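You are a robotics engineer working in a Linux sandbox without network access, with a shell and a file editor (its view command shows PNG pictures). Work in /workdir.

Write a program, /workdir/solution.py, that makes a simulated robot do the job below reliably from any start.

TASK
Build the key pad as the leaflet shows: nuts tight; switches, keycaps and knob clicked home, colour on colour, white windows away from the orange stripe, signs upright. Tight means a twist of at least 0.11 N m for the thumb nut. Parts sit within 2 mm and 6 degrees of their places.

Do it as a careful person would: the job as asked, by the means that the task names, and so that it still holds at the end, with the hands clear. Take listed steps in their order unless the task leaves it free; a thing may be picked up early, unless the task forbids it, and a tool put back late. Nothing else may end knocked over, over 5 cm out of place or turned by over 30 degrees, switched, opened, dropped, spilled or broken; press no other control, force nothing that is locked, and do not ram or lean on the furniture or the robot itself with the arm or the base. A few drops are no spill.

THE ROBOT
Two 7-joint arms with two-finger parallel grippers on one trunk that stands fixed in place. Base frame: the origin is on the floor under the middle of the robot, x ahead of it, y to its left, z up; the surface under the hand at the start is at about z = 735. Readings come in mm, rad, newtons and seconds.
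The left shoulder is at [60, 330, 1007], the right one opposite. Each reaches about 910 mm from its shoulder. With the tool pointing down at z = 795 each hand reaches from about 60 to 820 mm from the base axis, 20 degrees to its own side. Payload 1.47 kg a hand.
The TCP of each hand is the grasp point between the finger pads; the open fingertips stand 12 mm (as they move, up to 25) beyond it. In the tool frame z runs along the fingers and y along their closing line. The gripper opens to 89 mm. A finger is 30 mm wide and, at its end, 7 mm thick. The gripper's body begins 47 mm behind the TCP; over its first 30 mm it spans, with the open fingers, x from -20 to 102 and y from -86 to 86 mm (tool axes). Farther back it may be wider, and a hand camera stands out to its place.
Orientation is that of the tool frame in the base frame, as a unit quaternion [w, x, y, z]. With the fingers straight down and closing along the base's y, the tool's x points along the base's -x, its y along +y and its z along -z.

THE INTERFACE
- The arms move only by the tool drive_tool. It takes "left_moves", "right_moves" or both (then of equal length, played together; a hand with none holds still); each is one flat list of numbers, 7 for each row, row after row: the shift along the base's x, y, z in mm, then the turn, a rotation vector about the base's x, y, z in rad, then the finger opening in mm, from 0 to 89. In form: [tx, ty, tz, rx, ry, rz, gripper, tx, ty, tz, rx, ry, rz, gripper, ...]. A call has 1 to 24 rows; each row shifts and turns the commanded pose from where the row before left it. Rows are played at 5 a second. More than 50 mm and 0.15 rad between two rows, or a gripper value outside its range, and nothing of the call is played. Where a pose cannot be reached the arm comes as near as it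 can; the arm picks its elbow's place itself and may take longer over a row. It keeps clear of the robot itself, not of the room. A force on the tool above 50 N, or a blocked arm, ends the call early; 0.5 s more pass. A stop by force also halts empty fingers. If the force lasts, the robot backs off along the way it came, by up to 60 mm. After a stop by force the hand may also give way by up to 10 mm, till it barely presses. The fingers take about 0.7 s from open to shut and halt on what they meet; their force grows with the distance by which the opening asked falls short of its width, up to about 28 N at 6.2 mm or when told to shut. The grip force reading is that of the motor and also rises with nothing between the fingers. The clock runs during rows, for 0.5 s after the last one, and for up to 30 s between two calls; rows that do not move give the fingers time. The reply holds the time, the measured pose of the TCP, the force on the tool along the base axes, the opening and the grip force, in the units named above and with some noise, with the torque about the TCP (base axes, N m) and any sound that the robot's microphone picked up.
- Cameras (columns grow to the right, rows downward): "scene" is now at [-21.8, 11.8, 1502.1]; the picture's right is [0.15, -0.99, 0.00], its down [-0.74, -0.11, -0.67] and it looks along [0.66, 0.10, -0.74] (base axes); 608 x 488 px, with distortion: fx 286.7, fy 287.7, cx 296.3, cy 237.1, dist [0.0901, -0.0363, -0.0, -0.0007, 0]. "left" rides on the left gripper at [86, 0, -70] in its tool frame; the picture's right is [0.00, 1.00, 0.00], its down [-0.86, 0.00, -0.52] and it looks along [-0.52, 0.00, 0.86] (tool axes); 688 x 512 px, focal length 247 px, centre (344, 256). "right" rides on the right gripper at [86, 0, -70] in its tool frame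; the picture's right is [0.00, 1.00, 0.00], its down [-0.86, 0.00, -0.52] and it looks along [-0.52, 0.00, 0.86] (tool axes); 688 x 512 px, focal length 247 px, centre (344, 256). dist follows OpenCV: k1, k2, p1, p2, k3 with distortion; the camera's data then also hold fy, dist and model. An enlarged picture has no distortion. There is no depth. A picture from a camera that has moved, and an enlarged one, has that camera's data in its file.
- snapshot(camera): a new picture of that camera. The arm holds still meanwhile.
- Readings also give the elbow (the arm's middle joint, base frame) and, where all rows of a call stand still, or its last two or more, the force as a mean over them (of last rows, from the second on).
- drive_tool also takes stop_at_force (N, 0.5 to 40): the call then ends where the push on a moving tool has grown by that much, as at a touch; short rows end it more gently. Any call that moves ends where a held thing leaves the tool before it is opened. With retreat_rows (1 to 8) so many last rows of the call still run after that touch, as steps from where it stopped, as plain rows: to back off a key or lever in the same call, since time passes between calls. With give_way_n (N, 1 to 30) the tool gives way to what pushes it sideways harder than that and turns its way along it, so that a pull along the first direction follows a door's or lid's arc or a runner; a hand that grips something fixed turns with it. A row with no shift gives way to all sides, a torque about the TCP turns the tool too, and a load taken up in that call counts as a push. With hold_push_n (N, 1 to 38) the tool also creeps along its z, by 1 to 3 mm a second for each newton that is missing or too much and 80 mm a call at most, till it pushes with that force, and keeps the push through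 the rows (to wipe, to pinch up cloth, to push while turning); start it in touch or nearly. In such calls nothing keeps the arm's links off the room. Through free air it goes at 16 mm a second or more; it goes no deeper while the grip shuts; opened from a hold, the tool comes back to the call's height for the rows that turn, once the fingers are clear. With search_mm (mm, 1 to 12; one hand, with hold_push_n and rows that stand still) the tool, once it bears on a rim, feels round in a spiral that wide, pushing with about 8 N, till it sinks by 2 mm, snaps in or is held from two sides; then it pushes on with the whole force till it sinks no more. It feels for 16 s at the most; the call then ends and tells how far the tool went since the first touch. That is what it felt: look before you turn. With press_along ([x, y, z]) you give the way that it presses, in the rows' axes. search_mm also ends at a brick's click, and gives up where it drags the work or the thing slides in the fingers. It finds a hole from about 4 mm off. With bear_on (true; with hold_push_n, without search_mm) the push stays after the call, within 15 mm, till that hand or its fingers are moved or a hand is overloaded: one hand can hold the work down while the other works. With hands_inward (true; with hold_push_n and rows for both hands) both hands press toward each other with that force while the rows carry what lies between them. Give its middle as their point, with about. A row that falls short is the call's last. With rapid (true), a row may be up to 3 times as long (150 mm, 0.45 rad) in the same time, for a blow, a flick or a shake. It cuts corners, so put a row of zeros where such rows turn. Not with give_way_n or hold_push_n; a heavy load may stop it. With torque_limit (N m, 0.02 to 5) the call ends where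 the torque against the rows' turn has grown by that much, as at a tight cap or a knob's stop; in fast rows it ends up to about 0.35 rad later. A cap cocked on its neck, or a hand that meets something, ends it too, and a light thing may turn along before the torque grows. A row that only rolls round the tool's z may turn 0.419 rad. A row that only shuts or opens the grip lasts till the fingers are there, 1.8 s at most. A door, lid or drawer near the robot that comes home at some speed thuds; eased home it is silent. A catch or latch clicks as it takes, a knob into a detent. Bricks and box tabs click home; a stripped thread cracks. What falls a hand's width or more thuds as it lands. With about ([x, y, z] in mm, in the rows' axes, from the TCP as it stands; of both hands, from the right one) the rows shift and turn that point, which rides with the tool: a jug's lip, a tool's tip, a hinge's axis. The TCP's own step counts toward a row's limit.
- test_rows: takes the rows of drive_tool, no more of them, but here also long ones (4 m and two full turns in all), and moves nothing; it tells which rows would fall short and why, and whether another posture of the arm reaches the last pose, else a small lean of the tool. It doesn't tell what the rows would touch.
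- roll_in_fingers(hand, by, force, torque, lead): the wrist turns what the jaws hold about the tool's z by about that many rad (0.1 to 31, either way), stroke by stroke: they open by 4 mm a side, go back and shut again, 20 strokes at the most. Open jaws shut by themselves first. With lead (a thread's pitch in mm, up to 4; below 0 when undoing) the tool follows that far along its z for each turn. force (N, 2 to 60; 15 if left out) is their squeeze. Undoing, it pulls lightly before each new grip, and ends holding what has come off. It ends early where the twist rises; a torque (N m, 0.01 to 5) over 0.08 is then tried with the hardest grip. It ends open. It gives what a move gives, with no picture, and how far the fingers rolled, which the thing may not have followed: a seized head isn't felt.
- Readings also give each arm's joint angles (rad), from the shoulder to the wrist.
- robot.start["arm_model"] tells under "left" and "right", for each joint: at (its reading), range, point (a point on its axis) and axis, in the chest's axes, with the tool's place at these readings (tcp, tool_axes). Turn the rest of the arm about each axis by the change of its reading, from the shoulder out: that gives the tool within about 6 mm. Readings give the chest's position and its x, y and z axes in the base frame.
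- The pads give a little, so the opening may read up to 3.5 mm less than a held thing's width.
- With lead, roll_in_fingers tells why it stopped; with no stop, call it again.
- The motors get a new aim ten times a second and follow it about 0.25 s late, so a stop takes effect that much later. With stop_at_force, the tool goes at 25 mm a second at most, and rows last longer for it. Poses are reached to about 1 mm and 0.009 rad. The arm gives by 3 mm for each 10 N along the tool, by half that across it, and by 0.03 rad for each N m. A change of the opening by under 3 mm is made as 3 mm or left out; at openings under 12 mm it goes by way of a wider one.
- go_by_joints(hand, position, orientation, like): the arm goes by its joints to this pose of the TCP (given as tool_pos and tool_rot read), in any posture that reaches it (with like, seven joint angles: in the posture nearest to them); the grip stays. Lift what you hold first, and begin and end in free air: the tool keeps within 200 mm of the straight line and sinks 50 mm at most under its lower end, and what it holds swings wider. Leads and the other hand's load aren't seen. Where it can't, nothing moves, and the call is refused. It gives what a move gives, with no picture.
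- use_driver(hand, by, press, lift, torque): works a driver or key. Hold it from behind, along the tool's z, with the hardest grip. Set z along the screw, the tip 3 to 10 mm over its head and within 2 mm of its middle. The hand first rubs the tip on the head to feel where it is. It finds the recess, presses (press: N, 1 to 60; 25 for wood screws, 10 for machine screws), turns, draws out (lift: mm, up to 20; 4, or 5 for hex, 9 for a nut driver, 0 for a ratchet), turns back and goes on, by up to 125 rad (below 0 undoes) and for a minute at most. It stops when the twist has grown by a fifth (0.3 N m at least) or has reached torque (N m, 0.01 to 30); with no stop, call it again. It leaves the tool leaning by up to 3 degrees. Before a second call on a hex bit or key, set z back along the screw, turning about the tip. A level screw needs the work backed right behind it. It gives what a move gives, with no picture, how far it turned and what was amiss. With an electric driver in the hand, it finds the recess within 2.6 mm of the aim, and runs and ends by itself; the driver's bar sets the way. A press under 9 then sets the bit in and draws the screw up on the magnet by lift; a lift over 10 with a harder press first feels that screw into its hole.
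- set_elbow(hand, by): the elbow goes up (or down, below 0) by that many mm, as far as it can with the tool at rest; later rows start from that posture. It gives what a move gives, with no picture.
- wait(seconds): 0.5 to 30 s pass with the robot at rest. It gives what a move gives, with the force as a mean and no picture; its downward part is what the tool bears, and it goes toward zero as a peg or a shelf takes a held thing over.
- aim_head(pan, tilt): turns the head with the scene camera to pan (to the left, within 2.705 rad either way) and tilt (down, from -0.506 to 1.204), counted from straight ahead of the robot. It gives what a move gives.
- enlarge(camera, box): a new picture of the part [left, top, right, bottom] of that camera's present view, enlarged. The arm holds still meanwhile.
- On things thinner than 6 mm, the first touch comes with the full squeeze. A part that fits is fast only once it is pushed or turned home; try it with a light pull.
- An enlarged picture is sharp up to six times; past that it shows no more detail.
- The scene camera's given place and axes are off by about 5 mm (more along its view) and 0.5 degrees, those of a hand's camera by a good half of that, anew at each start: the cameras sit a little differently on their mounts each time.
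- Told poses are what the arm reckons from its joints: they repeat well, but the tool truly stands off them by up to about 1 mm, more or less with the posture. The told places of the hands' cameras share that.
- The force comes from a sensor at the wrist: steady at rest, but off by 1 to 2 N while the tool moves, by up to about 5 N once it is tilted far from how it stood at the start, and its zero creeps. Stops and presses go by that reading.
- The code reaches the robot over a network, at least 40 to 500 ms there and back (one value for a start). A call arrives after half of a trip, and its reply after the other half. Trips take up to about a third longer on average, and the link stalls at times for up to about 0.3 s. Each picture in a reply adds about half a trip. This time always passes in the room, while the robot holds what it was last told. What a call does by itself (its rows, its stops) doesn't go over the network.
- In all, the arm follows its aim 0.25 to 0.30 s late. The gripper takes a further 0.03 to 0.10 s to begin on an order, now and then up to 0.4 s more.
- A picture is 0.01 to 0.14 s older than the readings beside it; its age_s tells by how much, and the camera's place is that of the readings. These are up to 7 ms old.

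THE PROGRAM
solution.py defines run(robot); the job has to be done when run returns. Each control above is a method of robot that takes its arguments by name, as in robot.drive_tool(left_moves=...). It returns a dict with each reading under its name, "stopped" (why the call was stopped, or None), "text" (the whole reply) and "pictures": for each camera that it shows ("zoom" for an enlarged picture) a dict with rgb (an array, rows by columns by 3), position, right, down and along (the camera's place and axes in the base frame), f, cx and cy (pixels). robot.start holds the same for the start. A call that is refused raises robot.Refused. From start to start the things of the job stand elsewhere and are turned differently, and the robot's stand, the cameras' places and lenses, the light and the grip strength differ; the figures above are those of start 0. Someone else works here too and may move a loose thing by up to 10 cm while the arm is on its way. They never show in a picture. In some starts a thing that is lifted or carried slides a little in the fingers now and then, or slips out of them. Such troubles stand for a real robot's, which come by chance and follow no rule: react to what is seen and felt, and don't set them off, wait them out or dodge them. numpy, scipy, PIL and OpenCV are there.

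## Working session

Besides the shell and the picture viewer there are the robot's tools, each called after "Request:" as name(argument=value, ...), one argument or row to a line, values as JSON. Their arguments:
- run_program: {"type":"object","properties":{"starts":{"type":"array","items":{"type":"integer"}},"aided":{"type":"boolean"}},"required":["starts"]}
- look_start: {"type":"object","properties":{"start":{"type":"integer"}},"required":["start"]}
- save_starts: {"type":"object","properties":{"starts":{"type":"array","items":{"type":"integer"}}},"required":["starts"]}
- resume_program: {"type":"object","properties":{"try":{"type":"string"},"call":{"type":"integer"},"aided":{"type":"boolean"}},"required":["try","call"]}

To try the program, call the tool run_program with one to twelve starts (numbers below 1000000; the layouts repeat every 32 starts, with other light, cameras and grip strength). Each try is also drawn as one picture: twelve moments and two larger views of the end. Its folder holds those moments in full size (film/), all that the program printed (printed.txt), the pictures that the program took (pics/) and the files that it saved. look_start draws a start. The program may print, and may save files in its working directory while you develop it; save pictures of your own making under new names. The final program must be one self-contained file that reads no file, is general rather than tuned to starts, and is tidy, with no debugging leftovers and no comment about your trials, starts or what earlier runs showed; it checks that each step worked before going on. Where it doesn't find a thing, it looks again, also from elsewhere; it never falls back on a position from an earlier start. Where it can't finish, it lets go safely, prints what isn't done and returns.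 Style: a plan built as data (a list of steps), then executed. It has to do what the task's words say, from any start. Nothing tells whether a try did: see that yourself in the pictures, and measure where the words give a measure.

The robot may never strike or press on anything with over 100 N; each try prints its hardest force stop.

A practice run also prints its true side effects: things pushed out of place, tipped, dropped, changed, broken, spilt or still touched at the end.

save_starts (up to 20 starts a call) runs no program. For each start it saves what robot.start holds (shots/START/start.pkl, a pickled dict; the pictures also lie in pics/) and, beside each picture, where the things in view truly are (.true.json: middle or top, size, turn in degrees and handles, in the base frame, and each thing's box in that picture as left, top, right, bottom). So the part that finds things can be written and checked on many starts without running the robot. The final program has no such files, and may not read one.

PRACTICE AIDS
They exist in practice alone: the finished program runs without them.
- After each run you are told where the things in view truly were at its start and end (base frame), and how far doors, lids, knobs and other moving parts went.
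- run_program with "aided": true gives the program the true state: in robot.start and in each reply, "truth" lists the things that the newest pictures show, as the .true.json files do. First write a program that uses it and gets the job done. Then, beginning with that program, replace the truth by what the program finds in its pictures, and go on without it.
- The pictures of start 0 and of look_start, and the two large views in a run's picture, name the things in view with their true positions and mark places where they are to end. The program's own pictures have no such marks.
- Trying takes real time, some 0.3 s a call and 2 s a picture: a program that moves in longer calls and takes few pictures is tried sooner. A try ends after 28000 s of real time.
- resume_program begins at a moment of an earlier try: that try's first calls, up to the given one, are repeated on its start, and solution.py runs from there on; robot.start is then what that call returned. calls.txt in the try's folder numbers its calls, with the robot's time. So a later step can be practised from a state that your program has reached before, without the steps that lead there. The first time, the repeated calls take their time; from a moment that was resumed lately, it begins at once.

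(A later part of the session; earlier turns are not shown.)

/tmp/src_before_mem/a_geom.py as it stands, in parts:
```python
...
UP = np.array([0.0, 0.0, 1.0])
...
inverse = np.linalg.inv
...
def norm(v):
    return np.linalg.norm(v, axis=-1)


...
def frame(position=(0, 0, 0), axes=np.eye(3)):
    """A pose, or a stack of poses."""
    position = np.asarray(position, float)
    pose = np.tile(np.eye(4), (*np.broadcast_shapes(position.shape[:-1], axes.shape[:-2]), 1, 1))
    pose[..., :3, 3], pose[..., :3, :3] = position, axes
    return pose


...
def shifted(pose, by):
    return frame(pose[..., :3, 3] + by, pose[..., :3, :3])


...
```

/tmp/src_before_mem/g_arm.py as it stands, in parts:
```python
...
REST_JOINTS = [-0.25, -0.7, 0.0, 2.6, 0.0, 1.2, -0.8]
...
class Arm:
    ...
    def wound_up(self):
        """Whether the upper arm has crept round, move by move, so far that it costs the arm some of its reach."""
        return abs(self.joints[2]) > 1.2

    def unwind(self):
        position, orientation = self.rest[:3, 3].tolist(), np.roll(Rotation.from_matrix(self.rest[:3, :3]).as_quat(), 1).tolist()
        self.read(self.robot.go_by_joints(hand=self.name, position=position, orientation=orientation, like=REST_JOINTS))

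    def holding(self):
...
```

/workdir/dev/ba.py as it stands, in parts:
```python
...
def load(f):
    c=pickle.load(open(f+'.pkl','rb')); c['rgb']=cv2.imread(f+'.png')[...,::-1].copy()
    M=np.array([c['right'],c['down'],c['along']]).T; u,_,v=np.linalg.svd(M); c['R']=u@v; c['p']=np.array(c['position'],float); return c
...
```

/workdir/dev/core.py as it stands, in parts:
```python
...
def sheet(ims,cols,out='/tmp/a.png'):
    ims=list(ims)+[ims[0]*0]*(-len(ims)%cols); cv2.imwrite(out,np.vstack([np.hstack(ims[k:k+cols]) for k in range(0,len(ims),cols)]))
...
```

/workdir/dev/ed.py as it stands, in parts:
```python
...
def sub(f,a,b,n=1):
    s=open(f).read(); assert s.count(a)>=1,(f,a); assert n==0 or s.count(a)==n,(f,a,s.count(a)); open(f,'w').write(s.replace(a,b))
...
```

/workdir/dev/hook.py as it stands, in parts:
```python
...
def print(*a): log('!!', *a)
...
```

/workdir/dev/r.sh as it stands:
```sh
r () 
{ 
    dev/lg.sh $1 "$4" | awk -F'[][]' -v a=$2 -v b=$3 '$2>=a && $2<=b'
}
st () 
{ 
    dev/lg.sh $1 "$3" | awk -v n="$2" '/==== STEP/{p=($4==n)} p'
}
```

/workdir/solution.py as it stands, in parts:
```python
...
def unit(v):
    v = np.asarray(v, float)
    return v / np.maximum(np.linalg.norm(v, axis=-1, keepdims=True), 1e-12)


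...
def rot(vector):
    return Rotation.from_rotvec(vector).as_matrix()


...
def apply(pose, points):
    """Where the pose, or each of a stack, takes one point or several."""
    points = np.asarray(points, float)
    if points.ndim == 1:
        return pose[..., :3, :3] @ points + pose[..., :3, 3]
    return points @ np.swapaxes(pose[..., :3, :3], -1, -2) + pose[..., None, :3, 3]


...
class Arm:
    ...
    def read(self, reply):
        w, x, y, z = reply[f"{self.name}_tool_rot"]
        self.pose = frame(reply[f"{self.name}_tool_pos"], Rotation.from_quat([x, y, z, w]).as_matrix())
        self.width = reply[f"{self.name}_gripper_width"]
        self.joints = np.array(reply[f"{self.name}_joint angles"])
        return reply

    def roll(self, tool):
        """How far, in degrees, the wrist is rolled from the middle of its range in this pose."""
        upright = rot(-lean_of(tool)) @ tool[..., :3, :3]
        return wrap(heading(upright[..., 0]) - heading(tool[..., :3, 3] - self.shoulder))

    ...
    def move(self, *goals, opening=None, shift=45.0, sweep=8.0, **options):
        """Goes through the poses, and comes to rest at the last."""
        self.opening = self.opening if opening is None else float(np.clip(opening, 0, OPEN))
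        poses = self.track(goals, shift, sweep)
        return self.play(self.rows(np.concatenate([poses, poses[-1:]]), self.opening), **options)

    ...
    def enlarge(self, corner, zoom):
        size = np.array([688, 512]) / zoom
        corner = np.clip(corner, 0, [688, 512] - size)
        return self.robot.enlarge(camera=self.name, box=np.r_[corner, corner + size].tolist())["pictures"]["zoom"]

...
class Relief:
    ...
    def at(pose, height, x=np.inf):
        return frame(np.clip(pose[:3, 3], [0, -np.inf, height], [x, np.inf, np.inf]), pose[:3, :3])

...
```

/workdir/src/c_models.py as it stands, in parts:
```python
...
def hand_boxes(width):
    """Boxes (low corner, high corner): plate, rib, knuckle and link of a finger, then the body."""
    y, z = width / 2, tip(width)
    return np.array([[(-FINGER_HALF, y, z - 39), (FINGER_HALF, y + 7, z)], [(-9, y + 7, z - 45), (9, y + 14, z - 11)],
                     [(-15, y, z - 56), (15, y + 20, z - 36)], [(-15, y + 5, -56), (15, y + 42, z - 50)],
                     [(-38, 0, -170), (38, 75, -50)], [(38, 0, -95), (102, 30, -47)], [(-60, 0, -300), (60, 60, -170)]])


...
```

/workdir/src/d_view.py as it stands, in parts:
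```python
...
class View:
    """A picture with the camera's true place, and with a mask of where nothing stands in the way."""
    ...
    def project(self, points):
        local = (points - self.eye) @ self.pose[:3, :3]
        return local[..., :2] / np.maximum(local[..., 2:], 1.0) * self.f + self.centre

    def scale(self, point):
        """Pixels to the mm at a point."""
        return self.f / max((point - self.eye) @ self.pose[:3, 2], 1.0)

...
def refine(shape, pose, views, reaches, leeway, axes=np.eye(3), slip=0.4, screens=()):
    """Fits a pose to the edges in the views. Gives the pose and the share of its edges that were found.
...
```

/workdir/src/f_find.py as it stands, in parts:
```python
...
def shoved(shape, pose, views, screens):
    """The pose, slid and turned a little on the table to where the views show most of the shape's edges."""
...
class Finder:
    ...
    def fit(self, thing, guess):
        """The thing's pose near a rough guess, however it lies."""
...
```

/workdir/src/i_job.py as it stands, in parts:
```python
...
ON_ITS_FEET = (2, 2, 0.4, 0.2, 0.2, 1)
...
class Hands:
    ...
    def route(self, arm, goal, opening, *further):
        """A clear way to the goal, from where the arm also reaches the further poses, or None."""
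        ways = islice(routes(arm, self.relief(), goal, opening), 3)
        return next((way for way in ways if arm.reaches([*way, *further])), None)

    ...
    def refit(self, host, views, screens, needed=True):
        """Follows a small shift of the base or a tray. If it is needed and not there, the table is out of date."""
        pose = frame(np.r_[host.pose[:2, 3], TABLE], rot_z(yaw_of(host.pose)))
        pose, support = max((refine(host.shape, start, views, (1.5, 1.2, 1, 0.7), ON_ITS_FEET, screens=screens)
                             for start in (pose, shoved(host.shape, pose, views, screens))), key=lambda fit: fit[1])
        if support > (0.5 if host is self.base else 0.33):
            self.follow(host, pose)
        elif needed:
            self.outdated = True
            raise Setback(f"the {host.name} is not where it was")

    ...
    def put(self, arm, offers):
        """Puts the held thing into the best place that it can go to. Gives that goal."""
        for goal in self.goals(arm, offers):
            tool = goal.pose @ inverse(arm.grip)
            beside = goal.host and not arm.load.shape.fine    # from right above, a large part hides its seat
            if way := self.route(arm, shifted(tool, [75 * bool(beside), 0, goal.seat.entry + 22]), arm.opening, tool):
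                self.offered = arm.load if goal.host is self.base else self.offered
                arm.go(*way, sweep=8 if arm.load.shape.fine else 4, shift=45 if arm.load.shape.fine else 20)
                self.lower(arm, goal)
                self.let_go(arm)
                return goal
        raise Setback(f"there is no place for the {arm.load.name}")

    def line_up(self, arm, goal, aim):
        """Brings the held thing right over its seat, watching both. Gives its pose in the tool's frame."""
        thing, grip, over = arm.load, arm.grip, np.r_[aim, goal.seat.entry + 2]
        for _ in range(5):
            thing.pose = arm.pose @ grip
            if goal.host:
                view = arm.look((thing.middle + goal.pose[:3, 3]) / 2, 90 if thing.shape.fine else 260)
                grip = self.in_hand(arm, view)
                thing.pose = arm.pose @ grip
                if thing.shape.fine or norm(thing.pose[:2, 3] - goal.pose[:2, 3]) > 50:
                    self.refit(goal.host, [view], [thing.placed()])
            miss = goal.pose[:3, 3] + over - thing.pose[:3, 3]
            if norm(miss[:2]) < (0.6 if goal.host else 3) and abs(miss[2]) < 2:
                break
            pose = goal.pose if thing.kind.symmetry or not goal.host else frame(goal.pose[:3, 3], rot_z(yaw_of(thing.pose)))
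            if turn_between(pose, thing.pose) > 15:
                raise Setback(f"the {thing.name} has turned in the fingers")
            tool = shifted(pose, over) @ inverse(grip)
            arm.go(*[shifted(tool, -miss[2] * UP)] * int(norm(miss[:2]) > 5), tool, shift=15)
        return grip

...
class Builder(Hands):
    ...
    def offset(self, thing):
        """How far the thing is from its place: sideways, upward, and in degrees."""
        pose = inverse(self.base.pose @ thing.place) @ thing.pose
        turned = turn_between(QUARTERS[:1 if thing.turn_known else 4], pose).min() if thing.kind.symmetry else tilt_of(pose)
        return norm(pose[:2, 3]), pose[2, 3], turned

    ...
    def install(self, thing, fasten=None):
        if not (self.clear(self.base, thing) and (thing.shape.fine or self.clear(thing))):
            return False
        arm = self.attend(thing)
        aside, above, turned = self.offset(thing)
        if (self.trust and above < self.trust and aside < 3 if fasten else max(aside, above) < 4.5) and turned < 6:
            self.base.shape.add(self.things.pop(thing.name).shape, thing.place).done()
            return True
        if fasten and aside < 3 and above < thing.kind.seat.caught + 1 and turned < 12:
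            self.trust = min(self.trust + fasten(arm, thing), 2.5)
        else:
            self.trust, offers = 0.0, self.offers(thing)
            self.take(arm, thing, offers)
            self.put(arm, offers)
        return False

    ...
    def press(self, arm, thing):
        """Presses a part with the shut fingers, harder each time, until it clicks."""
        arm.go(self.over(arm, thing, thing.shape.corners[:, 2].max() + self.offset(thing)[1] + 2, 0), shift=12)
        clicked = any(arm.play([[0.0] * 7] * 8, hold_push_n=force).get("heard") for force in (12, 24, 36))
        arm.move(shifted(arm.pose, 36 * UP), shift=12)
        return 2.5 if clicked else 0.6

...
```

View /tmp/a.png

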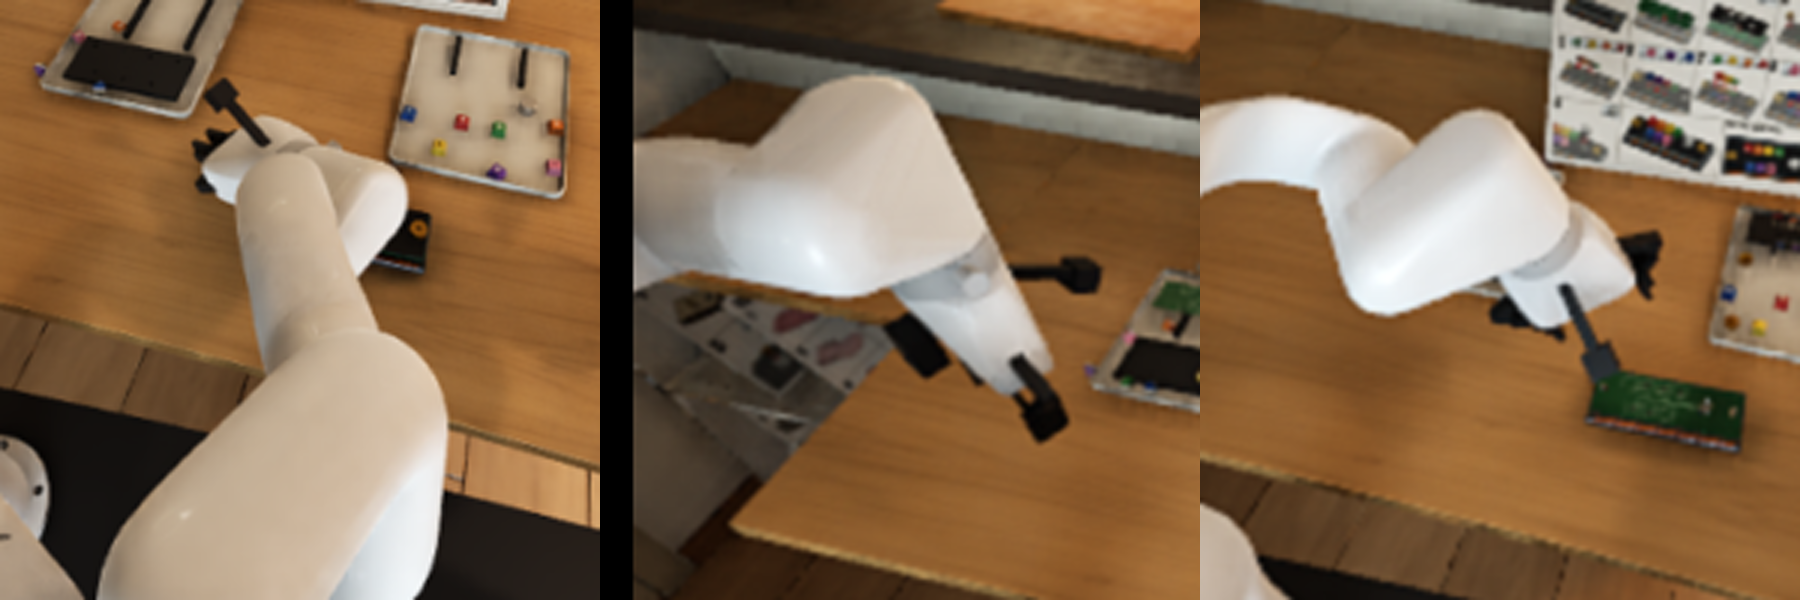

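```bash
cd /workdir
cat src/[a-z]_*.py > solution.py; cat >> solution.py <<'E'

def run(robot):
    import pickle
    np.set_printoptions(precision=2, suppress=True, linewidth=200)
    a, r = Arm(robot, 'left'), Arm(robot, 'right'); r.move(r.rest); out = []
    eye = np.array(robot.start['pictures']['scene']['position']); at = np.array([400., -30, 1100])
    s = unit(eye - (at + [0, 110, 0])); z = unit(np.array([0, -1., 0]) - s * s[1] * -1)
    for k in (0, 45, 90, 135, 180):
        y = rot(z * np.radians(k)) @ s; R = np.array([np.cross(y, z), y, z]).T
        if k == 0 and np.cross(rot(z * 1.57) @ s, z) @ s > 0: s = -s; y = s; R = np.array([np.cross(y, z), y, z]).T
        try: a.read(robot.go_by_joints(hand='left', position=at.tolist(), orientation=np.roll(Rotation.from_matrix(R).as_quat(), 1).tolist()))
        except robot.Refused as e: print(k, e); continue
        a.read(robot.wait(seconds=.5))
        c = robot.start['pictures']['scene']; d = apply(a.pose, [0, 0, -110.]) - eye
        u = c['cx'] + c['f'] * (d @ c['right']) / (d @ c['along']); v = c['cy'] + c['f'] * (d @ c['down']) / (d @ c['along'])
        p = robot.enlarge(camera='scene', box=[u - 100, v - 80, u + 100, v + 80])['pictures']['zoom']
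        out.append((a.pose, p)); print(k, a.joints)
    pickle.dump(out, open('hand.pkl', 'wb'))
E
```

```text
(no output)
```

Request:
run_program(
  starts=[0],
  aided=true,
)

```text
start 0: the program ran to its end; ended at 25 s after 16 calls; force stops 0; side effects: none; picture: runs/025_start0/film.png
truly, at the start (base frame, mm): key pad base middle [640.0, 139.0, 752.0], turned -95.0 degrees; circuit board middle [744.0, 372.0, 762.0], turned -97.0 degrees; switch plate middle [716.0, -103.0, 753.0], turned -95.0 degrees; thumb nut middle [762.0, 8.0, 741.0], turned -156.0 degrees; thumb nut middle [554.0, 2.0, 745.0], turned 5.0 degrees; red key switch middle [797.0, 413.0, 748.0], turned -55.0 degrees; red keycap middle [615.0, -59.0, 745.0], turned -22.0 degrees; orange key switch middle [686.0, 448.0, 746.0], turned 70.0 degrees; orange keycap middle [555.0, -135.0, 745.0], turned -95.0 degrees; yellow key switch middle [787.0, 320.0, 749.0], turned 115.0 degrees; yellow keycap middle [563.0, -44.0, 745.0], turned -95.0 degrees; green key switch middle [705.0, 503.0, 743.0], turned 145.0 degrees; green keycap middle [614.0, -102.0, 745.0], turned 87.0 degrees; blue key switch middle [681.0, 372.0, 748.0], turned 89.0 degrees; blue keycap middle [611.0, -25.0, 745.0], turned -95.0 degrees; purple key switch middle [639.0, 324.0, 754.0], turned -97.0 degrees
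truly, at the end (base frame, mm): key pad base middle [640.0, 139.0, 752.0], turned -95.0 degrees; circuit board middle [744.0, 372.0, 762.0], turned -97.0 degrees; switch plate middle [716.0, -103.0, 753.0], turned -95.0 degrees; thumb nut middle [762.0, 8.0, 741.0], turned -156.0 degrees; thumb nut middle [554.0, 2.0, 745.0], turned 5.0 degrees; red keycap middle [615.0, -59.0, 745.0], turned -22.0 degrees; orange keycap middle [555.0, -135.0, 745.0], turned -95.0 degrees; yellow key switch middle [787.0, 320.0, 749.0], turned 115.0 degrees; yellow keycap middle [563.0, -44.0, 745.0], turned -95.0 degrees; green key switch middle [705.0, 503.0, 743.0], turned 145.0 degrees; green keycap middle [614.0, -102.0, 745.0], turned 87.0 degrees; blue key switch middle [681.0, 372.0, 748.0], turned 89.0 degrees; blue keycap middle [611.0, -25.0, 745.0], turned -95.0 degrees; purple key switch middle [639.0, 324.0, 754.0], turned -97.0 degrees; purple keycap middle [575.0, -88.0, 745.0], turned 32.0 degrees; pink key switch middle [596.0, 479.0, 746.0], turned 43.0 degrees
0 [ 0.74 -0.31 -0.27  2.48  1.79  1.02  1.65]
45 [ 0.5  -0.3  -0.05  2.49  1.82  1.09  0.87]
90 [ 0.46 -0.3  -0.02  2.49  1.83  1.1   0.1 ]
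135 [ 0.43 -0.3   0.01  2.49  1.83  1.09 -0.68]
180 [ 0.4  -0.29  0.04  2.49  1.83  1.11 -1.48]
```

```bash
cd /workdir; rm -f /tmp/a.png; cat > /tmp/v.py <<'E'
exec(open('/workdir/dev/core.py').read())
H=pickle.load(open('runs/025_start0/hand.pkl','rb')); ims=[]
extra=eval(sys.argv[1]) if len(sys.argv)>1 else []
for T,p in [H[k] for k in (0,2,3,4)]:
    v=View(p['rgb'],frame(p['position'],np.array([p[a] for a in('right','down','along')]).T),p['f'],(p['cx']-.5,p['cy']-.5))
    z=1.5; im=cv2.resize((np.sqrt(v.rgb[...,::-1]/255.)*255).astype(np.uint8),None,fx=z,fy=z,interpolation=cv2.INTER_CUBIC)
    for n,b in enumerate(list(hand_boxes(89)[[0,4,5]])+extra):
        for side in(1,-1):
            C=np.array(list(product(*np.array(b).T)))*[1,side,1]; u=(v.project(apply(T,C))+.5)*z-.5
            for i in range(8):
                for m in(1,2,4):
                    if not i&m: cv2.line(im,tuple((u[i]*16).astype(int)),tuple((u[i|m]*16).astype(int)),(0,255,0) if n<3 else (0,0,255),1,cv2.LINE_AA,4)
    ims.append(im); print(apply(inverse(T),v.eye),v.scale(T[:3,3])*z)
sheet(ims,2)
E
OMP_NUM_THREADS=1 python /tmp/v.py
```

```text
[  -1.24 -574.26 -109.75] 2.299657387783849
[-574.55   -1.07 -107.07] 2.301524471292022
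[-405.23  405.11 -112.  ] 2.304302429937916
[   1.35  574.57 -106.89] 2.3021918521432228
```

View /tmp/a.png

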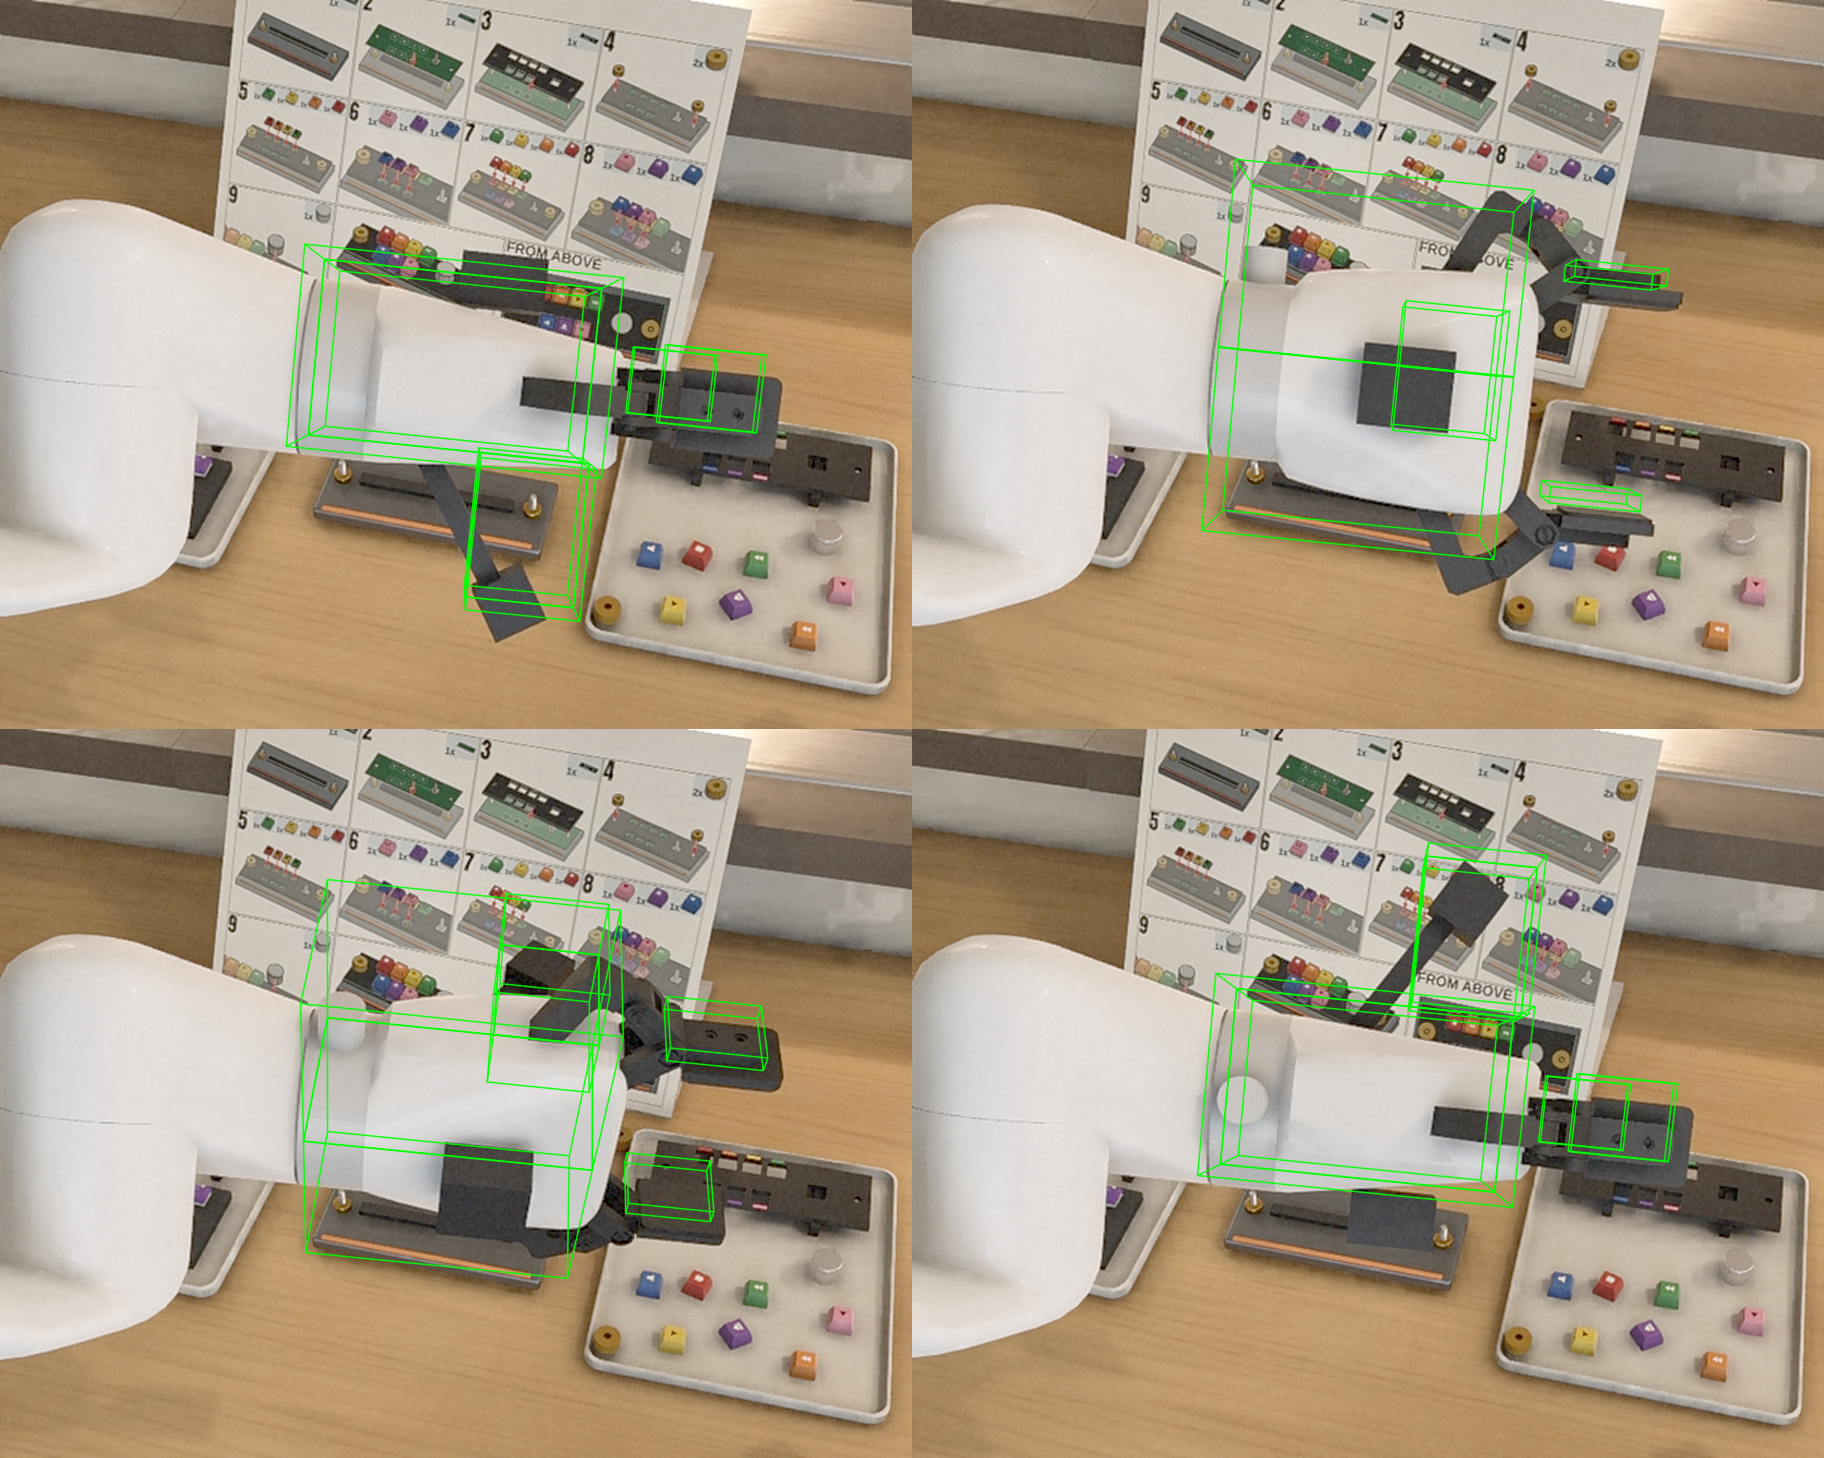

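```bash
cd /workdir
python - <<'E'
exec(open('dev/ed.py').read())
f='src/c_models.py'
sub(f,'of a finger, then the body."""','of a finger; body, camera, the box opposite, wrist."""')
sub(f,'''[(38, 0, -95), (102, 30, -47)], [(-60, 0, -300), (60, 60, -170)]])''','''[(38, 0, -95), (102, 30, -47)], [(-56, 0, -116), (-38, 18, -78)],
                     [(-60, 0, -300), (60, 60, -170)]])''')
f='src/g_arm.py'
sub(f,'''        """Whether the upper arm has crept round, move by move, so far that it costs the arm some of its reach."""
        return abs(self.joints[2]) > 1.2
''','''        """Whether the empty arm has crept round, move by move, so far that this costs it some of its reach."""
        return abs(self.joints[2]) > 1.2 and not self.load
''')
sub(f,'''        self.read(self.robot.go_by_joints(hand=self.name, position=position, orientation=orientation, like=REST_JOINTS))
''','''        with suppress(self.robot.Refused):
            self.read(self.robot.go_by_joints(hand=self.name, position=position, orientation=orientation, like=REST_JOINTS))
''')
f='src/i_job.py'
sub(f,'''        pose, support = max((refine(host.shape, start, views, (1.5, 1.2, 1, 0.7), ON_ITS_FEET, screens=screens)
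                             for start in (pose, shoved(host.shape, pose, views, screens))), key=lambda fit: fit[1])
''','''        moved, close = shoved(host.shape, pose, views, screens), (1.5, 1.2, 1, 0.7)
        pose, support = max((refine(host.shape, start, views, reaches, ON_ITS_FEET, screens=screens) for start, reaches
                             in ((pose, close), (moved, close), (moved, (3, 2, 1.5, *close)))), key=lambda fit: fit[1])
''')
sub(f,'''            tool = goal.pose @ inverse(arm.grip)
            beside = goal.host and not arm.load.shape.fine    # from right above, a large part hides its seat
            if way := self.route(arm, shifted(tool, [75 * bool(beside), 0, goal.seat.entry + 22]), arm.opening, tool):
''','''            tool = goal.pose @ inverse(arm.grip)
            hover, across = shifted(tool, (goal.seat.entry + 22) * UP), goal.pose[:3, 1]
            if goal.host and not arm.load.shape.fine:   # a large part hides its seat, unless that is to the camera's side
                hover = shifted(hover, across * (-75 if across @ tool[:3, 0] > 0.5 else 75))
            if way := self.route(arm, hover, arm.opening, tool):
''')
sub(f,'''* int(norm(miss[:2]) > 5), tool, shift=15)''','''* int(norm(miss[:2]) > 5), tool, shift=15, stop_at_force=12)''')
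sub(f,'''        if (self.trust and above < self.trust and aside < 3 if fasten else max(aside, above) < 4.5) and turned < 6:
''','''        allowed = self.trust if fasten else 2.8
        if allowed and above < allowed and aside < 3 and turned < 6:
''')
sub(f,'''self.offset(thing)[1] + 2, 0), shift=12)''','''self.offset(thing)[1] + 2, 0), stop_at_force=10)''')
E
head -16 src/a_geom.py; . dev/r.sh; grep -n "passed its" runs/023_start23/log.txt | cut -c1-120
```

```text
"""Builds the key pad: board, plate, two nuts, seven switches, seven keycaps and the knob.

Parts are found by fitting edge models to the hand cameras' pictures. The job is a list of steps;
each step brings one part to its place and checks it there. Lengths are in mm, poses are 4 x 4.
"""
from dataclasses import dataclass
from functools import cache, cached_property, partial
from itertools import dropwhile, islice, product

import cv2
import numpy as np
from scipy.spatial import cKDTree
from scipy.spatial.transform import Rotation

# ---------------------------------------------------------------- geometry

272:[675]    drive {} [471.1, 229.8, 767.3] F [0.9, -0.9, 0.0] w 12.4  the force on the tool passed its
```

```bash
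cd /workdir; sed -i 's/^from dataclasses import dataclass/from contextlib import suppress\nfrom dataclasses import dataclass/' src/a_geom.py; . dev/r.sh; r 023_start23 640 705 'zzz' | cut -c1-190; echo; grep -h "grasp worth" runs/02[123]_*/log.txt | awk '{for(i=1;i<=NF;i++) if($i=="lean") print int($(i+1)/10)*10}' | sort -n | uniq -c
```

```text
[647] locate purple switch l s1.64 TURN? [459.1 241.8 742.3] t110 y90 moved [0. -0.3 -0.6] 
[648] grasp worth 19 w16+10 lean 10 rel 100 at [-9.1 0. 23.1] strain -0.05 roll -76 way 1
[650] hover e0.84 shift [0.5 -0.4 0.2]
[655] in hand w15.5 e0.78 s1.34/1.34 known [0.6 0. -0.2] [90. -0.3 13.1]
[658] lined up [3.1 -0.4 3.5] rise 0.0
[659] drive {'stop_at_force': 5} [459.9, 256.9, 761.3] F [0.4, -0.2, 0.5] w 15.5 TOUCH
[659] lowered on table [460. 240.8 742.2] t40 y90 [-0.1 0.1 -0.5]
[661] -- state (cpu 248 real 3891) [1.4 -1.6 -1.8 2.3 -0.8 0.9 -1.3] [-0.1 -0.7 -0.1 2.6 -0.1 1.2 -0.7]
[669] locate purple switch l s2.20 known [459.3 241.8 742.] t34 y-179 moved [-0.5 0.8 0.2] 
[670] grasp worth 66 w16+10 lean 27 rel 7 at [-10.7 0. 28.4] strain -0.34 roll 14 way 1
[672] hover e0.83 shift [0.6 0.4 -0.4]
[675] drive {} [471.1, 229.8, 767.3] F [0.9, -0.9, 0.0] w 12.4 the force on the tool passed its
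[677] in hand w12.4 e0.80 s1.22/1.22 turn? [-0.7 -0. 0.5] [3. 2.2 -0.]
[680] in hand w12.4 e0.85 s0.74/0.77 turn? [-0.2 -0.1 0.2] [3. 2.1 -0.2]
[680] refit base e[0.84, 0.83] [0.6 0. -0.6] dyaw -0.0 z 734.2
[682] in hand w12.4 e0.83 s0.78/0.81 turn? [-0.3 -0.1 0.2] [2.6 1.9 -0.1]
[682] refit base e[0.83, 0.83] [0. -0.2 0.] dyaw 0.0 z 734.2
[684] in hand w12.4 e0.83 s0.76/0.79 turn? [-0.3 -0.1 0.2] [2.6 2. -0.1]
[684] refit base e[0.83, 0.83] [-0. -0. -0.1] dyaw -0.0 z 734.1
[684] lined up [0. -0.3 10.2] rise 0.0
[685] drive {'stop_at_force': 5} [384.1, 29.0, 790.6] F [0.9, -0.6, 0.8] w 12.4 TOUCH
[685] lowered on base [-0.1 0.1 1.4]
[687] -- state (cpu 258 real 3992) [1.6 0.2 -0.8 2.4 0.2 0.6 2.2] [-0.1 -0.7 -0.1 2.6 -0.1 1.2 -0.7]
[693] refit base e[0.83, 0.83] [0.5 0.3 0.4] dyaw 0.1 z 734.5
[693] locate purple switch l s2.24 known [385.6 17.3 761.9] t1 y-90 moved [0.3 -0.4 -0.2] OFFSET [0.4 1. 1.1] 
[697] drive {'hold_push_n': 12} [386.6, 17.1, 795.6] F [-2.5, 1.1, 11.0] w 0.0 HEARD snap 
[698] -- state (cpu 262 real 4029) [1.3 0.2 -0.5 2.3 0.1 0.7 0.7] [-0.1 -0.7 -0.1 2.6 -0.1 1.2 -0.7]
[704] refit base e[0.78, 0.78] [-1. -0.2 0.4] dyaw -0.0 z 734.9
[704] locate purple switch l s2.24 known [384.9 17.5 761.4] t1 y-90 moved [-0.7 0.2 -0.5] OFFSET [0.2 0.1 0.8] 
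[704] ==== STEP 11 blue switch
[704] -- state (cpu 267 real 4046) [1.1 -0.2 -0.3 2.7 -0.5 0.2 2.4] [-0.1 -0.7 -0.1 2.6 -0.1 1.2 -0.7]

    447 0
     98 10
     25 20
     59 30
     24 40
     17 50
     14 60
```

```bash
cd /workdir; cat dev/tplan.py; nproc; (for k in 0 1 2 3; do OMP_NUM_THREADS=1 python dev/tplan.py $k; done > /tmp/new1.txt 2>&1 &  for k in 4 5 6 7; do OMP_NUM_THREADS=1 python dev/tplan.py $k; done > /tmp/new2.txt 2>&1; wait); cat /tmp/new1.txt /tmp/new2.txt | wc -l; head -24 /tmp/new1.txt | cut -c1-170
```

```text
exec(open('/workdir/dev/core.py').read())
for k in sys.argv[1:]:
    d=SURV[int(k)]; W=all_things(); print(d)
    for n,p in pickle.load(open(d+'/world.pkl','rb')).items(): W[n].pose=p
    arms=[Arm(FakeRobot,n) for n in('left','right')]
    for a in arms: a.pose=a.rest
    base=W['base']; turns=frame(axes=rot_z(YAWS))
    for n in ['base','board','plate','left nut','right nut']+[f'{c} switch' for c in KEYS]+[f'{c} keycap' for c in KEYS]+['knob']:
        t=W[n]; t0=time.time(); R=Relief([x for x in W.values() if x is not t]); t1=time.time()
        arm=min(arms,key=lambda a:norm(a.shoulder-t.middle))
        if n=='base': offers=[Goal(frame((430,0,TABLE),rot_z(-90.))[None],t.kind.seat,None,100)]
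        else: offers=[Goal(t.place@turns[:1 if t.kind.symmetry else None],t.kind.seat,base,100)]
        if t.kind is SWITCH: offers.append(Goal(np.concatenate([frame((*h,FOAM_TOP+4.5))@turns for h in FOAM_HOLES]),IN_FOAM,W['switch tray'],70))
        t.pose=R.rested(t)
        g=next(ranked_grasps(t,arm,R,offers),None); t2=time.time()
        if g is None: print(f'{n:14s} NONE',pose_str(t.pose),f'{t2-t1:.1f}s')
        elif g.worth<(0 if t.kind is SWITCH else 70) or t2-t1>4:
            gr=inverse(g.tool)@t.pose
            print(f'{n:14s} {arm.name[0]} tilt {tilt_of(t.pose):3.0f} worth {g.worth:3.0f} w{g.width:.0f} open {g.opening-g.width:.0f} lean {angle(g.tool[:3,2],-UP):.0f} rel {angle(gr[:3,2],-UP):.0f} strain {arm.strain(g.tool):.2f} x{gr[0,3]:.0f} bite {tip(g.width)-gr[2,3]:.1f} {t1-t0:.1f}+{t2-t1:.1f}s',flush=True)
        if n=='base': t.pose=offers[0].place[0]
        else: base.shape.add(t.shape,t.place).done(); del W[n]
2
28
/workdir/runs/015_start0
left nut       l tilt   2 worth  68 w19 open 10 lean 13 rel 10 strain 1.00 x7 bite -4.5 0.2+0.3s
pink switch    l tilt 112 worth  -6 w16 open 10 lean 1 rel 112 strain -0.14 x-6 bite -3.4 0.2+0.3s
/workdir/runs/015_start2
board          l tilt   0 worth  67 w6 open 14 lean 25 rel 25 strain 0.59 x-8 bite -7.6 0.3+0.4s
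plate          r tilt   1 worth  16 w56 open 14 lean 40 rel 40 strain 1.00 x-2 bite -4.0 0.2+0.3s
orange switch  l tilt 136 worth  -2 w16 open 10 lean 45 rel 91 strain 0.21 x-9 bite 2.7 0.2+0.4s
pink switch    l tilt  48 worth -11 w16 open 6 lean 48 rel 90 strain -0.18 x-10 bite -3.9 0.2+0.4s
purple switch  l tilt  75 worth -46 w16 open 7 lean 55 rel 122 strain 0.90 x-12 bite 3.6 0.2+0.3s
red keycap     r tilt   3 worth  36 w18 open 10 lean 1 rel 3 strain 0.04 x11 bite -1.6 0.2+0.9s
blue keycap    l tilt   1 worth  69 w18 open 10 lean 10 rel 11 strain 0.55 x-2 bite -9.0 0.2+0.5s
/workdir/runs/015_start3
green switch   l tilt 112 worth  -1 w16 open 10 lean 15 rel 97 strain 0.65 x-6 bite -4.3 0.2+0.3s
pink switch    l tilt  89 worth  -6 w16 open 6 lean 20 rel 69 strain 0.31 x-13 bite 3.5 0.1+0.3s
/workdir/runs/015_start6
board          l tilt  21 worth  69 w6 open 14 lean 0 rel 21 strain 0.60 x5 bite -8.0 0.2+0.3s
red switch     l tilt 109 worth -24 w16 open 12 lean 45 rel 153 strain 0.98 x-10 bite 2.2 0.2+0.2s
blue switch    l tilt 132 worth -13 w16 open 10 lean 2 rel 132 strain 0.08 x-8 bite -2.6 0.2+0.3s
orange keycap  r tilt   1 worth  62 w18 open 10 lean 10 rel 9 strain 0.01 x-9 bite -7.6 0.2+0.3s
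```

```bash
cd /workdir; grep -c NONE /tmp/new1.txt /tmp/new2.txt; cat /tmp/new2.txt | cut -c1-130; grep -h '!!' runs/02[123]_*/log.txt | sed -E 's/^\[[0-9]+\] !! //; s/(red|orange|yellow|green|blue|purple|pink|left|right) //g' | cut -c1-90 | sort | uniq -c | sort -rn
```

```text
/tmp/new1.txt:0
/tmp/new2.txt:0
/workdir/runs/015_start8
yellow keycap  r tilt   1 worth  64 w18 open 10 lean 9 rel 8 strain 0.24 x0 bite -8.1 0.2+1.1s
/workdir/runs/015_start10
yellow switch  l tilt 110 worth -10 w16 open 10 lean 1 rel 110 strain 0.53 x-6 bite -3.4 0.3+0.3s
/workdir/runs/015_start12
purple keycap  r tilt   2 worth  66 w18 open 10 lean 5 rel 7 strain -0.39 x3 bite -8.2 0.2+2.6s
blue keycap    r tilt   3 worth  58 w18 open 6 lean 6 rel 7 strain -0.02 x6 bite -8.6 0.2+0.3s
/workdir/runs/015_start15
plate          r tilt   0 worth  42 w56 open 13 lean 25 rel 25 strain 0.97 x1 bite -3.0 0.2+0.3s
     15 keycap: it was not found, or the base was not
     12 switch: it found no way there; nothing moved
      7 keycap: test push
      6 switch: the fingers did not close on the switch
      6 keycap: test drag
      5 switch: the hand had no grasp on the switch
      5 switch: test drag
      5 keycap: the keycap is not where it was
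      4 plate: the plate does not go into its place
      4 keycap: the keycap does not go into its place
      3 keycap: there is no way for the hand
      3 keycap: the keycap has slipped out
      3 keycap: the fingers did not close on the keycap
      3 board: the board does not go into its place
      2 switch: the switch is not where it was
      2 switch: the switch is no longer there
      2 switch: the switch has turned in the fingers
      2 switch: the hand had no grasp on the knob
      2 switch: the fingers met something on the way to the switch
      2 keycap: the keycap is no longer there
      1 switch: there is no way for the hand
      1 switch: the switch does not go into its place
      1 switch: the switch did not come along
      1 switch: the hand was stopped: stopped in row 8 (hand): the held thing the tool; the comman
      1 switch: the hand was stopped: stopped in row 5 (hand): the held thing the tool; the comman
      1 switch: the hand was stopped: stopped in row 2 (hand): the force on the tool passed its li
      1 switch: the hand was stopped: stopped in row 17 (hand): the held thing the tool; the comma
      1 switch: the hand was stopped: stopped in row 13 (hand): the held thing the tool; the comma
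      1 switch: the hand was stopped: stopped in row 10 (hand): the held thing the tool; the comma
      1 plate: the hand was stopped: stopped in row 14 (hand): the held thing the tool; the comman
      1 nut: the nut is no longer there
      1 nut: the nut does not get tight
      1 keycap: the knob is not where it was
      1 keycap: the hand was stopped: stopped in row 8 (hand): the held thing the tool; the comman
      1 it found no way there; nothing moved
      1 base: the hand was stopped: stopped in row 9 (hand): the held thing the tool; the commande
      1 base: the hand was stopped: stopped in row 8 (hand): the held thing the tool; the commande
      1 base: test push
```

```bash
cd /workdir; grep -B4 -A3 "there is no way" runs/02[123]_*/log.txt | sed 's/runs\///; s/\/log.txt//' | cut -c1-200 | head -44
```

```text
021_start35-[834] -- state (cpu 366 real 4851) [ 0.9  0.  -0.3  2.  -0.3  0.8  0.8] [-0.2 -0.7 -0.1  2.6 -0.   1.2 -0.7]
021_start35-[840]     refit base e[0.73, 0.74] [ 0.6 -0.8  1.5] dyaw -0.1 z 734.9
021_start35-[840] locate knob l s0.71 known [ 384.4 -143.3  747.8] t81 y-111 moved [-16.6   1.3   1.9]  
021_start35-[840]   nudge knob [ 384.4 -143.3  747.8] t81 y-111 [ -0. -20.   0.]
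021_start35:[840] !! purple switch: there is no way for the left hand
021_start35-[842] -- state (cpu 373 real 4909) [ 1.3  0.3 -0.2  2.3 -0.2  0.1  0.9] [-0.2 -0.7 -0.1  2.6 -0.   1.2 -0.7]
021_start35-[848]     refit base e[0.79, 0.79] [ 0.4  0.6 -0.1] dyaw 0.0 z 734.8
021_start35-[848] locate knob l s0.56 known [ 365.3 -124.6  755.2] t104 y-12 moved [-10.7  10.    3.9]  
--
021_start8-[1083] -- state (cpu 516 real 5797) [ 1.5 -1.7 -0.8  2.4 -1.   2.2  0.4] [ 0.1 -0.4  0.1  2.4 -0.1  0.7  0.2]
021_start8-[1089]     refit base e[0.6, 0.68] [-1.4  0.3 -1.3] dyaw -0.3 z 734.7
021_start8-[1089] locate knob r s1.00 known [428.   28.  747.5] t82 y66 moved [40.4 37.6 -1.9]  
021_start8-[1089]   nudge knob [428.   28.  747.5] t82 y66 [ 17.3 -10.    0. ]
021_start8:[1089] !! yellow keycap: there is no way for the right hand
021_start8-[1091] -- state (cpu 526 real 5861) [ 1.5 -1.7 -0.8  2.4 -1.   2.2  0.4] [ 0.3 -0.1  0.6  2.9 -0.2 -0.   0.1]
021_start8-[1097]     refit base e[0.74, 0.74] [ 0.1 -0.1 -0.3] dyaw 0.0 z 734.4
021_start8-[1097] locate knob r s0.94 known [428.2  24.  744.6] t63 y44 moved [ 1.1 -3.8 -0.1]  
021_start8-[1097]   nudge knob [428.2  24.  744.6] t63 y44 [20.  0.  0.]
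021_start8:[1097] !! yellow keycap: there is no way for the right hand
021_start8-[1099] -- state (cpu 533 real 5901) [ 1.5 -1.7 -0.8  2.4 -1.   2.2  0.4] [-0.1  0.4  0.9  2.1 -0.5  0.8  0.6]
021_start8-[1107]     refit base e[0.58, 0.72] [1.2 0.4 0.7] dyaw 0.2 z 735.1
021_start8-[1107] locate knob l s0.95 known [383.9   7.  744.5] t58 y-139 moved [-44.  -17.5   0.6]  
021_start8-[1107]   nudge knob [383.9   7.  744.5] t58 y-139 [-20.   0.   0.]
021_start8:[1107] !! yellow keycap: there is no way for the left hand
021_start8-[1143] survey; missing ['yellow keycap']
021_start8-[1143] !! yellow keycap: it was not found, or the base was not
021_start8-[1177] survey; missing ['yellow keycap']
```

```bash
cd /workdir; for d in runs/019_* runs/02[123]_*; do [ -f $d/log.txt ] || continue; echo -n "$(basename $d | cut -c2-): "; for n in knob "left nut" "right nut"; do echo -n "$(grep -m1 "locate $n" $d/log.txt | grep -oE ' s[0-9.-]+| t[0-9]+ ' | head -2 | tr -d '\n')|"; done; echo; done | paste - - | column -t -s$'\t'; grep -n "def nut_shape" -A18 src/c_models.py; cat /tmp/x2.py 2>/dev/null
```

```text
51:def nut_shape():
52-    s = Shape(1.2, "brass").barrel([(12, 0), (12, 3)], "brass", weight=0.3).barrel([(18.8, 3), (18.8, 12)], "brass")
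53-    return s.add(*underside("any", circle(0, 0, 5.7))).mark(circle(0, 0, 5.7), 12, "dark").done()
54-
55-
56-def knob_shape():
57-    s = Shape(1.4, "light").barrel([(21.6, 0), (21.6, 17.4)], "grey").add(*underside("any", circle(0, 0, 6.4)))
58-    return s.mark(circle(0, 0, 21.6), 17.4, "light", 0).done()
59-
60-
61-def board_shape():
62-    s = Shape(2.0, "green").slab(rectangle(0, 0, 168, 56), 0, 1.6, "green")
63-    for x, y in KEYS.values():
64-        s.mark(rectangle(x, y, 14.8, 14.8), 1.6, "light", 0.5).mark(rectangle(x, y, 13.2, 13.2), 1.6, "green", 0.5)
65-        s.mark(circle(x, y, 5, 12), 1.6, "any", 0.5)
66-    for stud in STUDS:
67-        s.mark(circle(*stud, 6, 16), 1.6, "any")
68-    s.block([(12, 1.6), (12, 4.3)], "grey", SHAFT)
69-    return s.barrel([(6, 4.3), (6, 20.3), (4.2, 21.6)], "grey", SHAFT, 16).done()
_D.coaxed = set()
@_wrap(Hands, 'choose_grasp')
def _(real, s, arm, thing, offers):
    if thing.name == 'blue keycap' and thing not in _D.coaxed:
        _D.coaxed.add(thing); s.coax(arm, thing); raise Setback('test push')
    return real(s, arm, thing, offers)bash: column: command not found
```

```bash
cd /workdir; for d in runs/019_* runs/02[123]_*; do [ -f $d/log.txt ] || continue; echo -n "$(basename $d | cut -c2-): "; for n in knob "left nut" "right nut"; do echo -n "$(grep -m1 "locate $n" $d/log.txt | grep -oE ' s[0-9.-]+| t[0-9]+ ' | head -2 | tr -d '\n')|"; done; echo; done | paste - -
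```

```text
19_start0:  s1.01 t1 | s1.34 t1 | s1.37 t0 |	19_start1: | s1.35 t0 | s1.35 t0 |
19_start2:  s0.76 t1 | s1.31 t0 | s1.19 t1 |	19_start3:  s0.98 t4 | s1.29 t0 | s1.34 t1 |
19_start4:  s0.90 t5 | s1.42 t0 | s1.30 t0 |	19_start5: | s1.23 t1 | s1.30 t0 |
19_start6:  s1.01 t1 | s1.42 t0 | s1.39 t0 |	19_start8: | s1.35 t0 | s1.38 t1 |
21_start1: |||	21_start10: |||
21_start11:  s0.98 t7 | s1.40 t0 | s1.32 t1 |	21_start12: |||
21_start13: | s1.42 t0 | s1.45 t0 |	21_start14:  s0.92 t3 | s1.36 t0 | s1.32 t0 |
21_start15:  s0.95 t1 | s1.18 t0 | s1.36 t0 |	21_start35:  s0.71 t81 | s1.37 t1 | s1.35 t1 |
21_start5: |||	21_start7:  s1.01 t2 | s1.37 t0 | s1.36 t1 |
21_start8:  s1.00 t82 | s1.38 t0 | s1.40 t0 |	21_start9:  s0.91 t1 | s1.38 t1 | s1.33 t0 |
22_start1:  s0.75 t3 | s1.33 t0 | s1.36 t0 |	22_start10:  s0.92 t1 | s1.40 t0 | s1.31 t0 |
22_start12:  s0.92 t2 | s1.34 t0 | s1.39 t1 |	22_start13:  s0.98 t2 | s1.36 t0 | s1.39 t0 |
22_start34:  s0.96 t3 | s1.35 t0 | s1.39 t0 |	22_start38:  s1.04 t1 | s1.41 t0 | s1.38 t0 |
22_start5:  s0.99 t1 | s1.20 t0 | s1.28 t0 |	22_start8:  s0.87 t5 | s1.37 t0 | s1.35 t1 |
23_start16:  s0.97 t6 | s1.39 t1 | s1.19 t0 |	23_start17:  s1.04 t1 | s1.42 t0 | s1.19 t0 |
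23_start18:  s1.00 t1 | s1.36 t0 | s1.17 t1 |	23_start19:  s0.96 t6 | s1.30 t0 | s1.07 t0 |
23_start20:  s0.86 t2 | s1.37 t0 | s1.13 t1 |	23_start21: | s1.17 t1 | s1.42 t1 |
23_start22:  s1.02 t1 | s1.33 t0 | s1.32 t0 |	23_start23:  s0.70 t4 | s1.36 t1 | s1.34 t0 |
```

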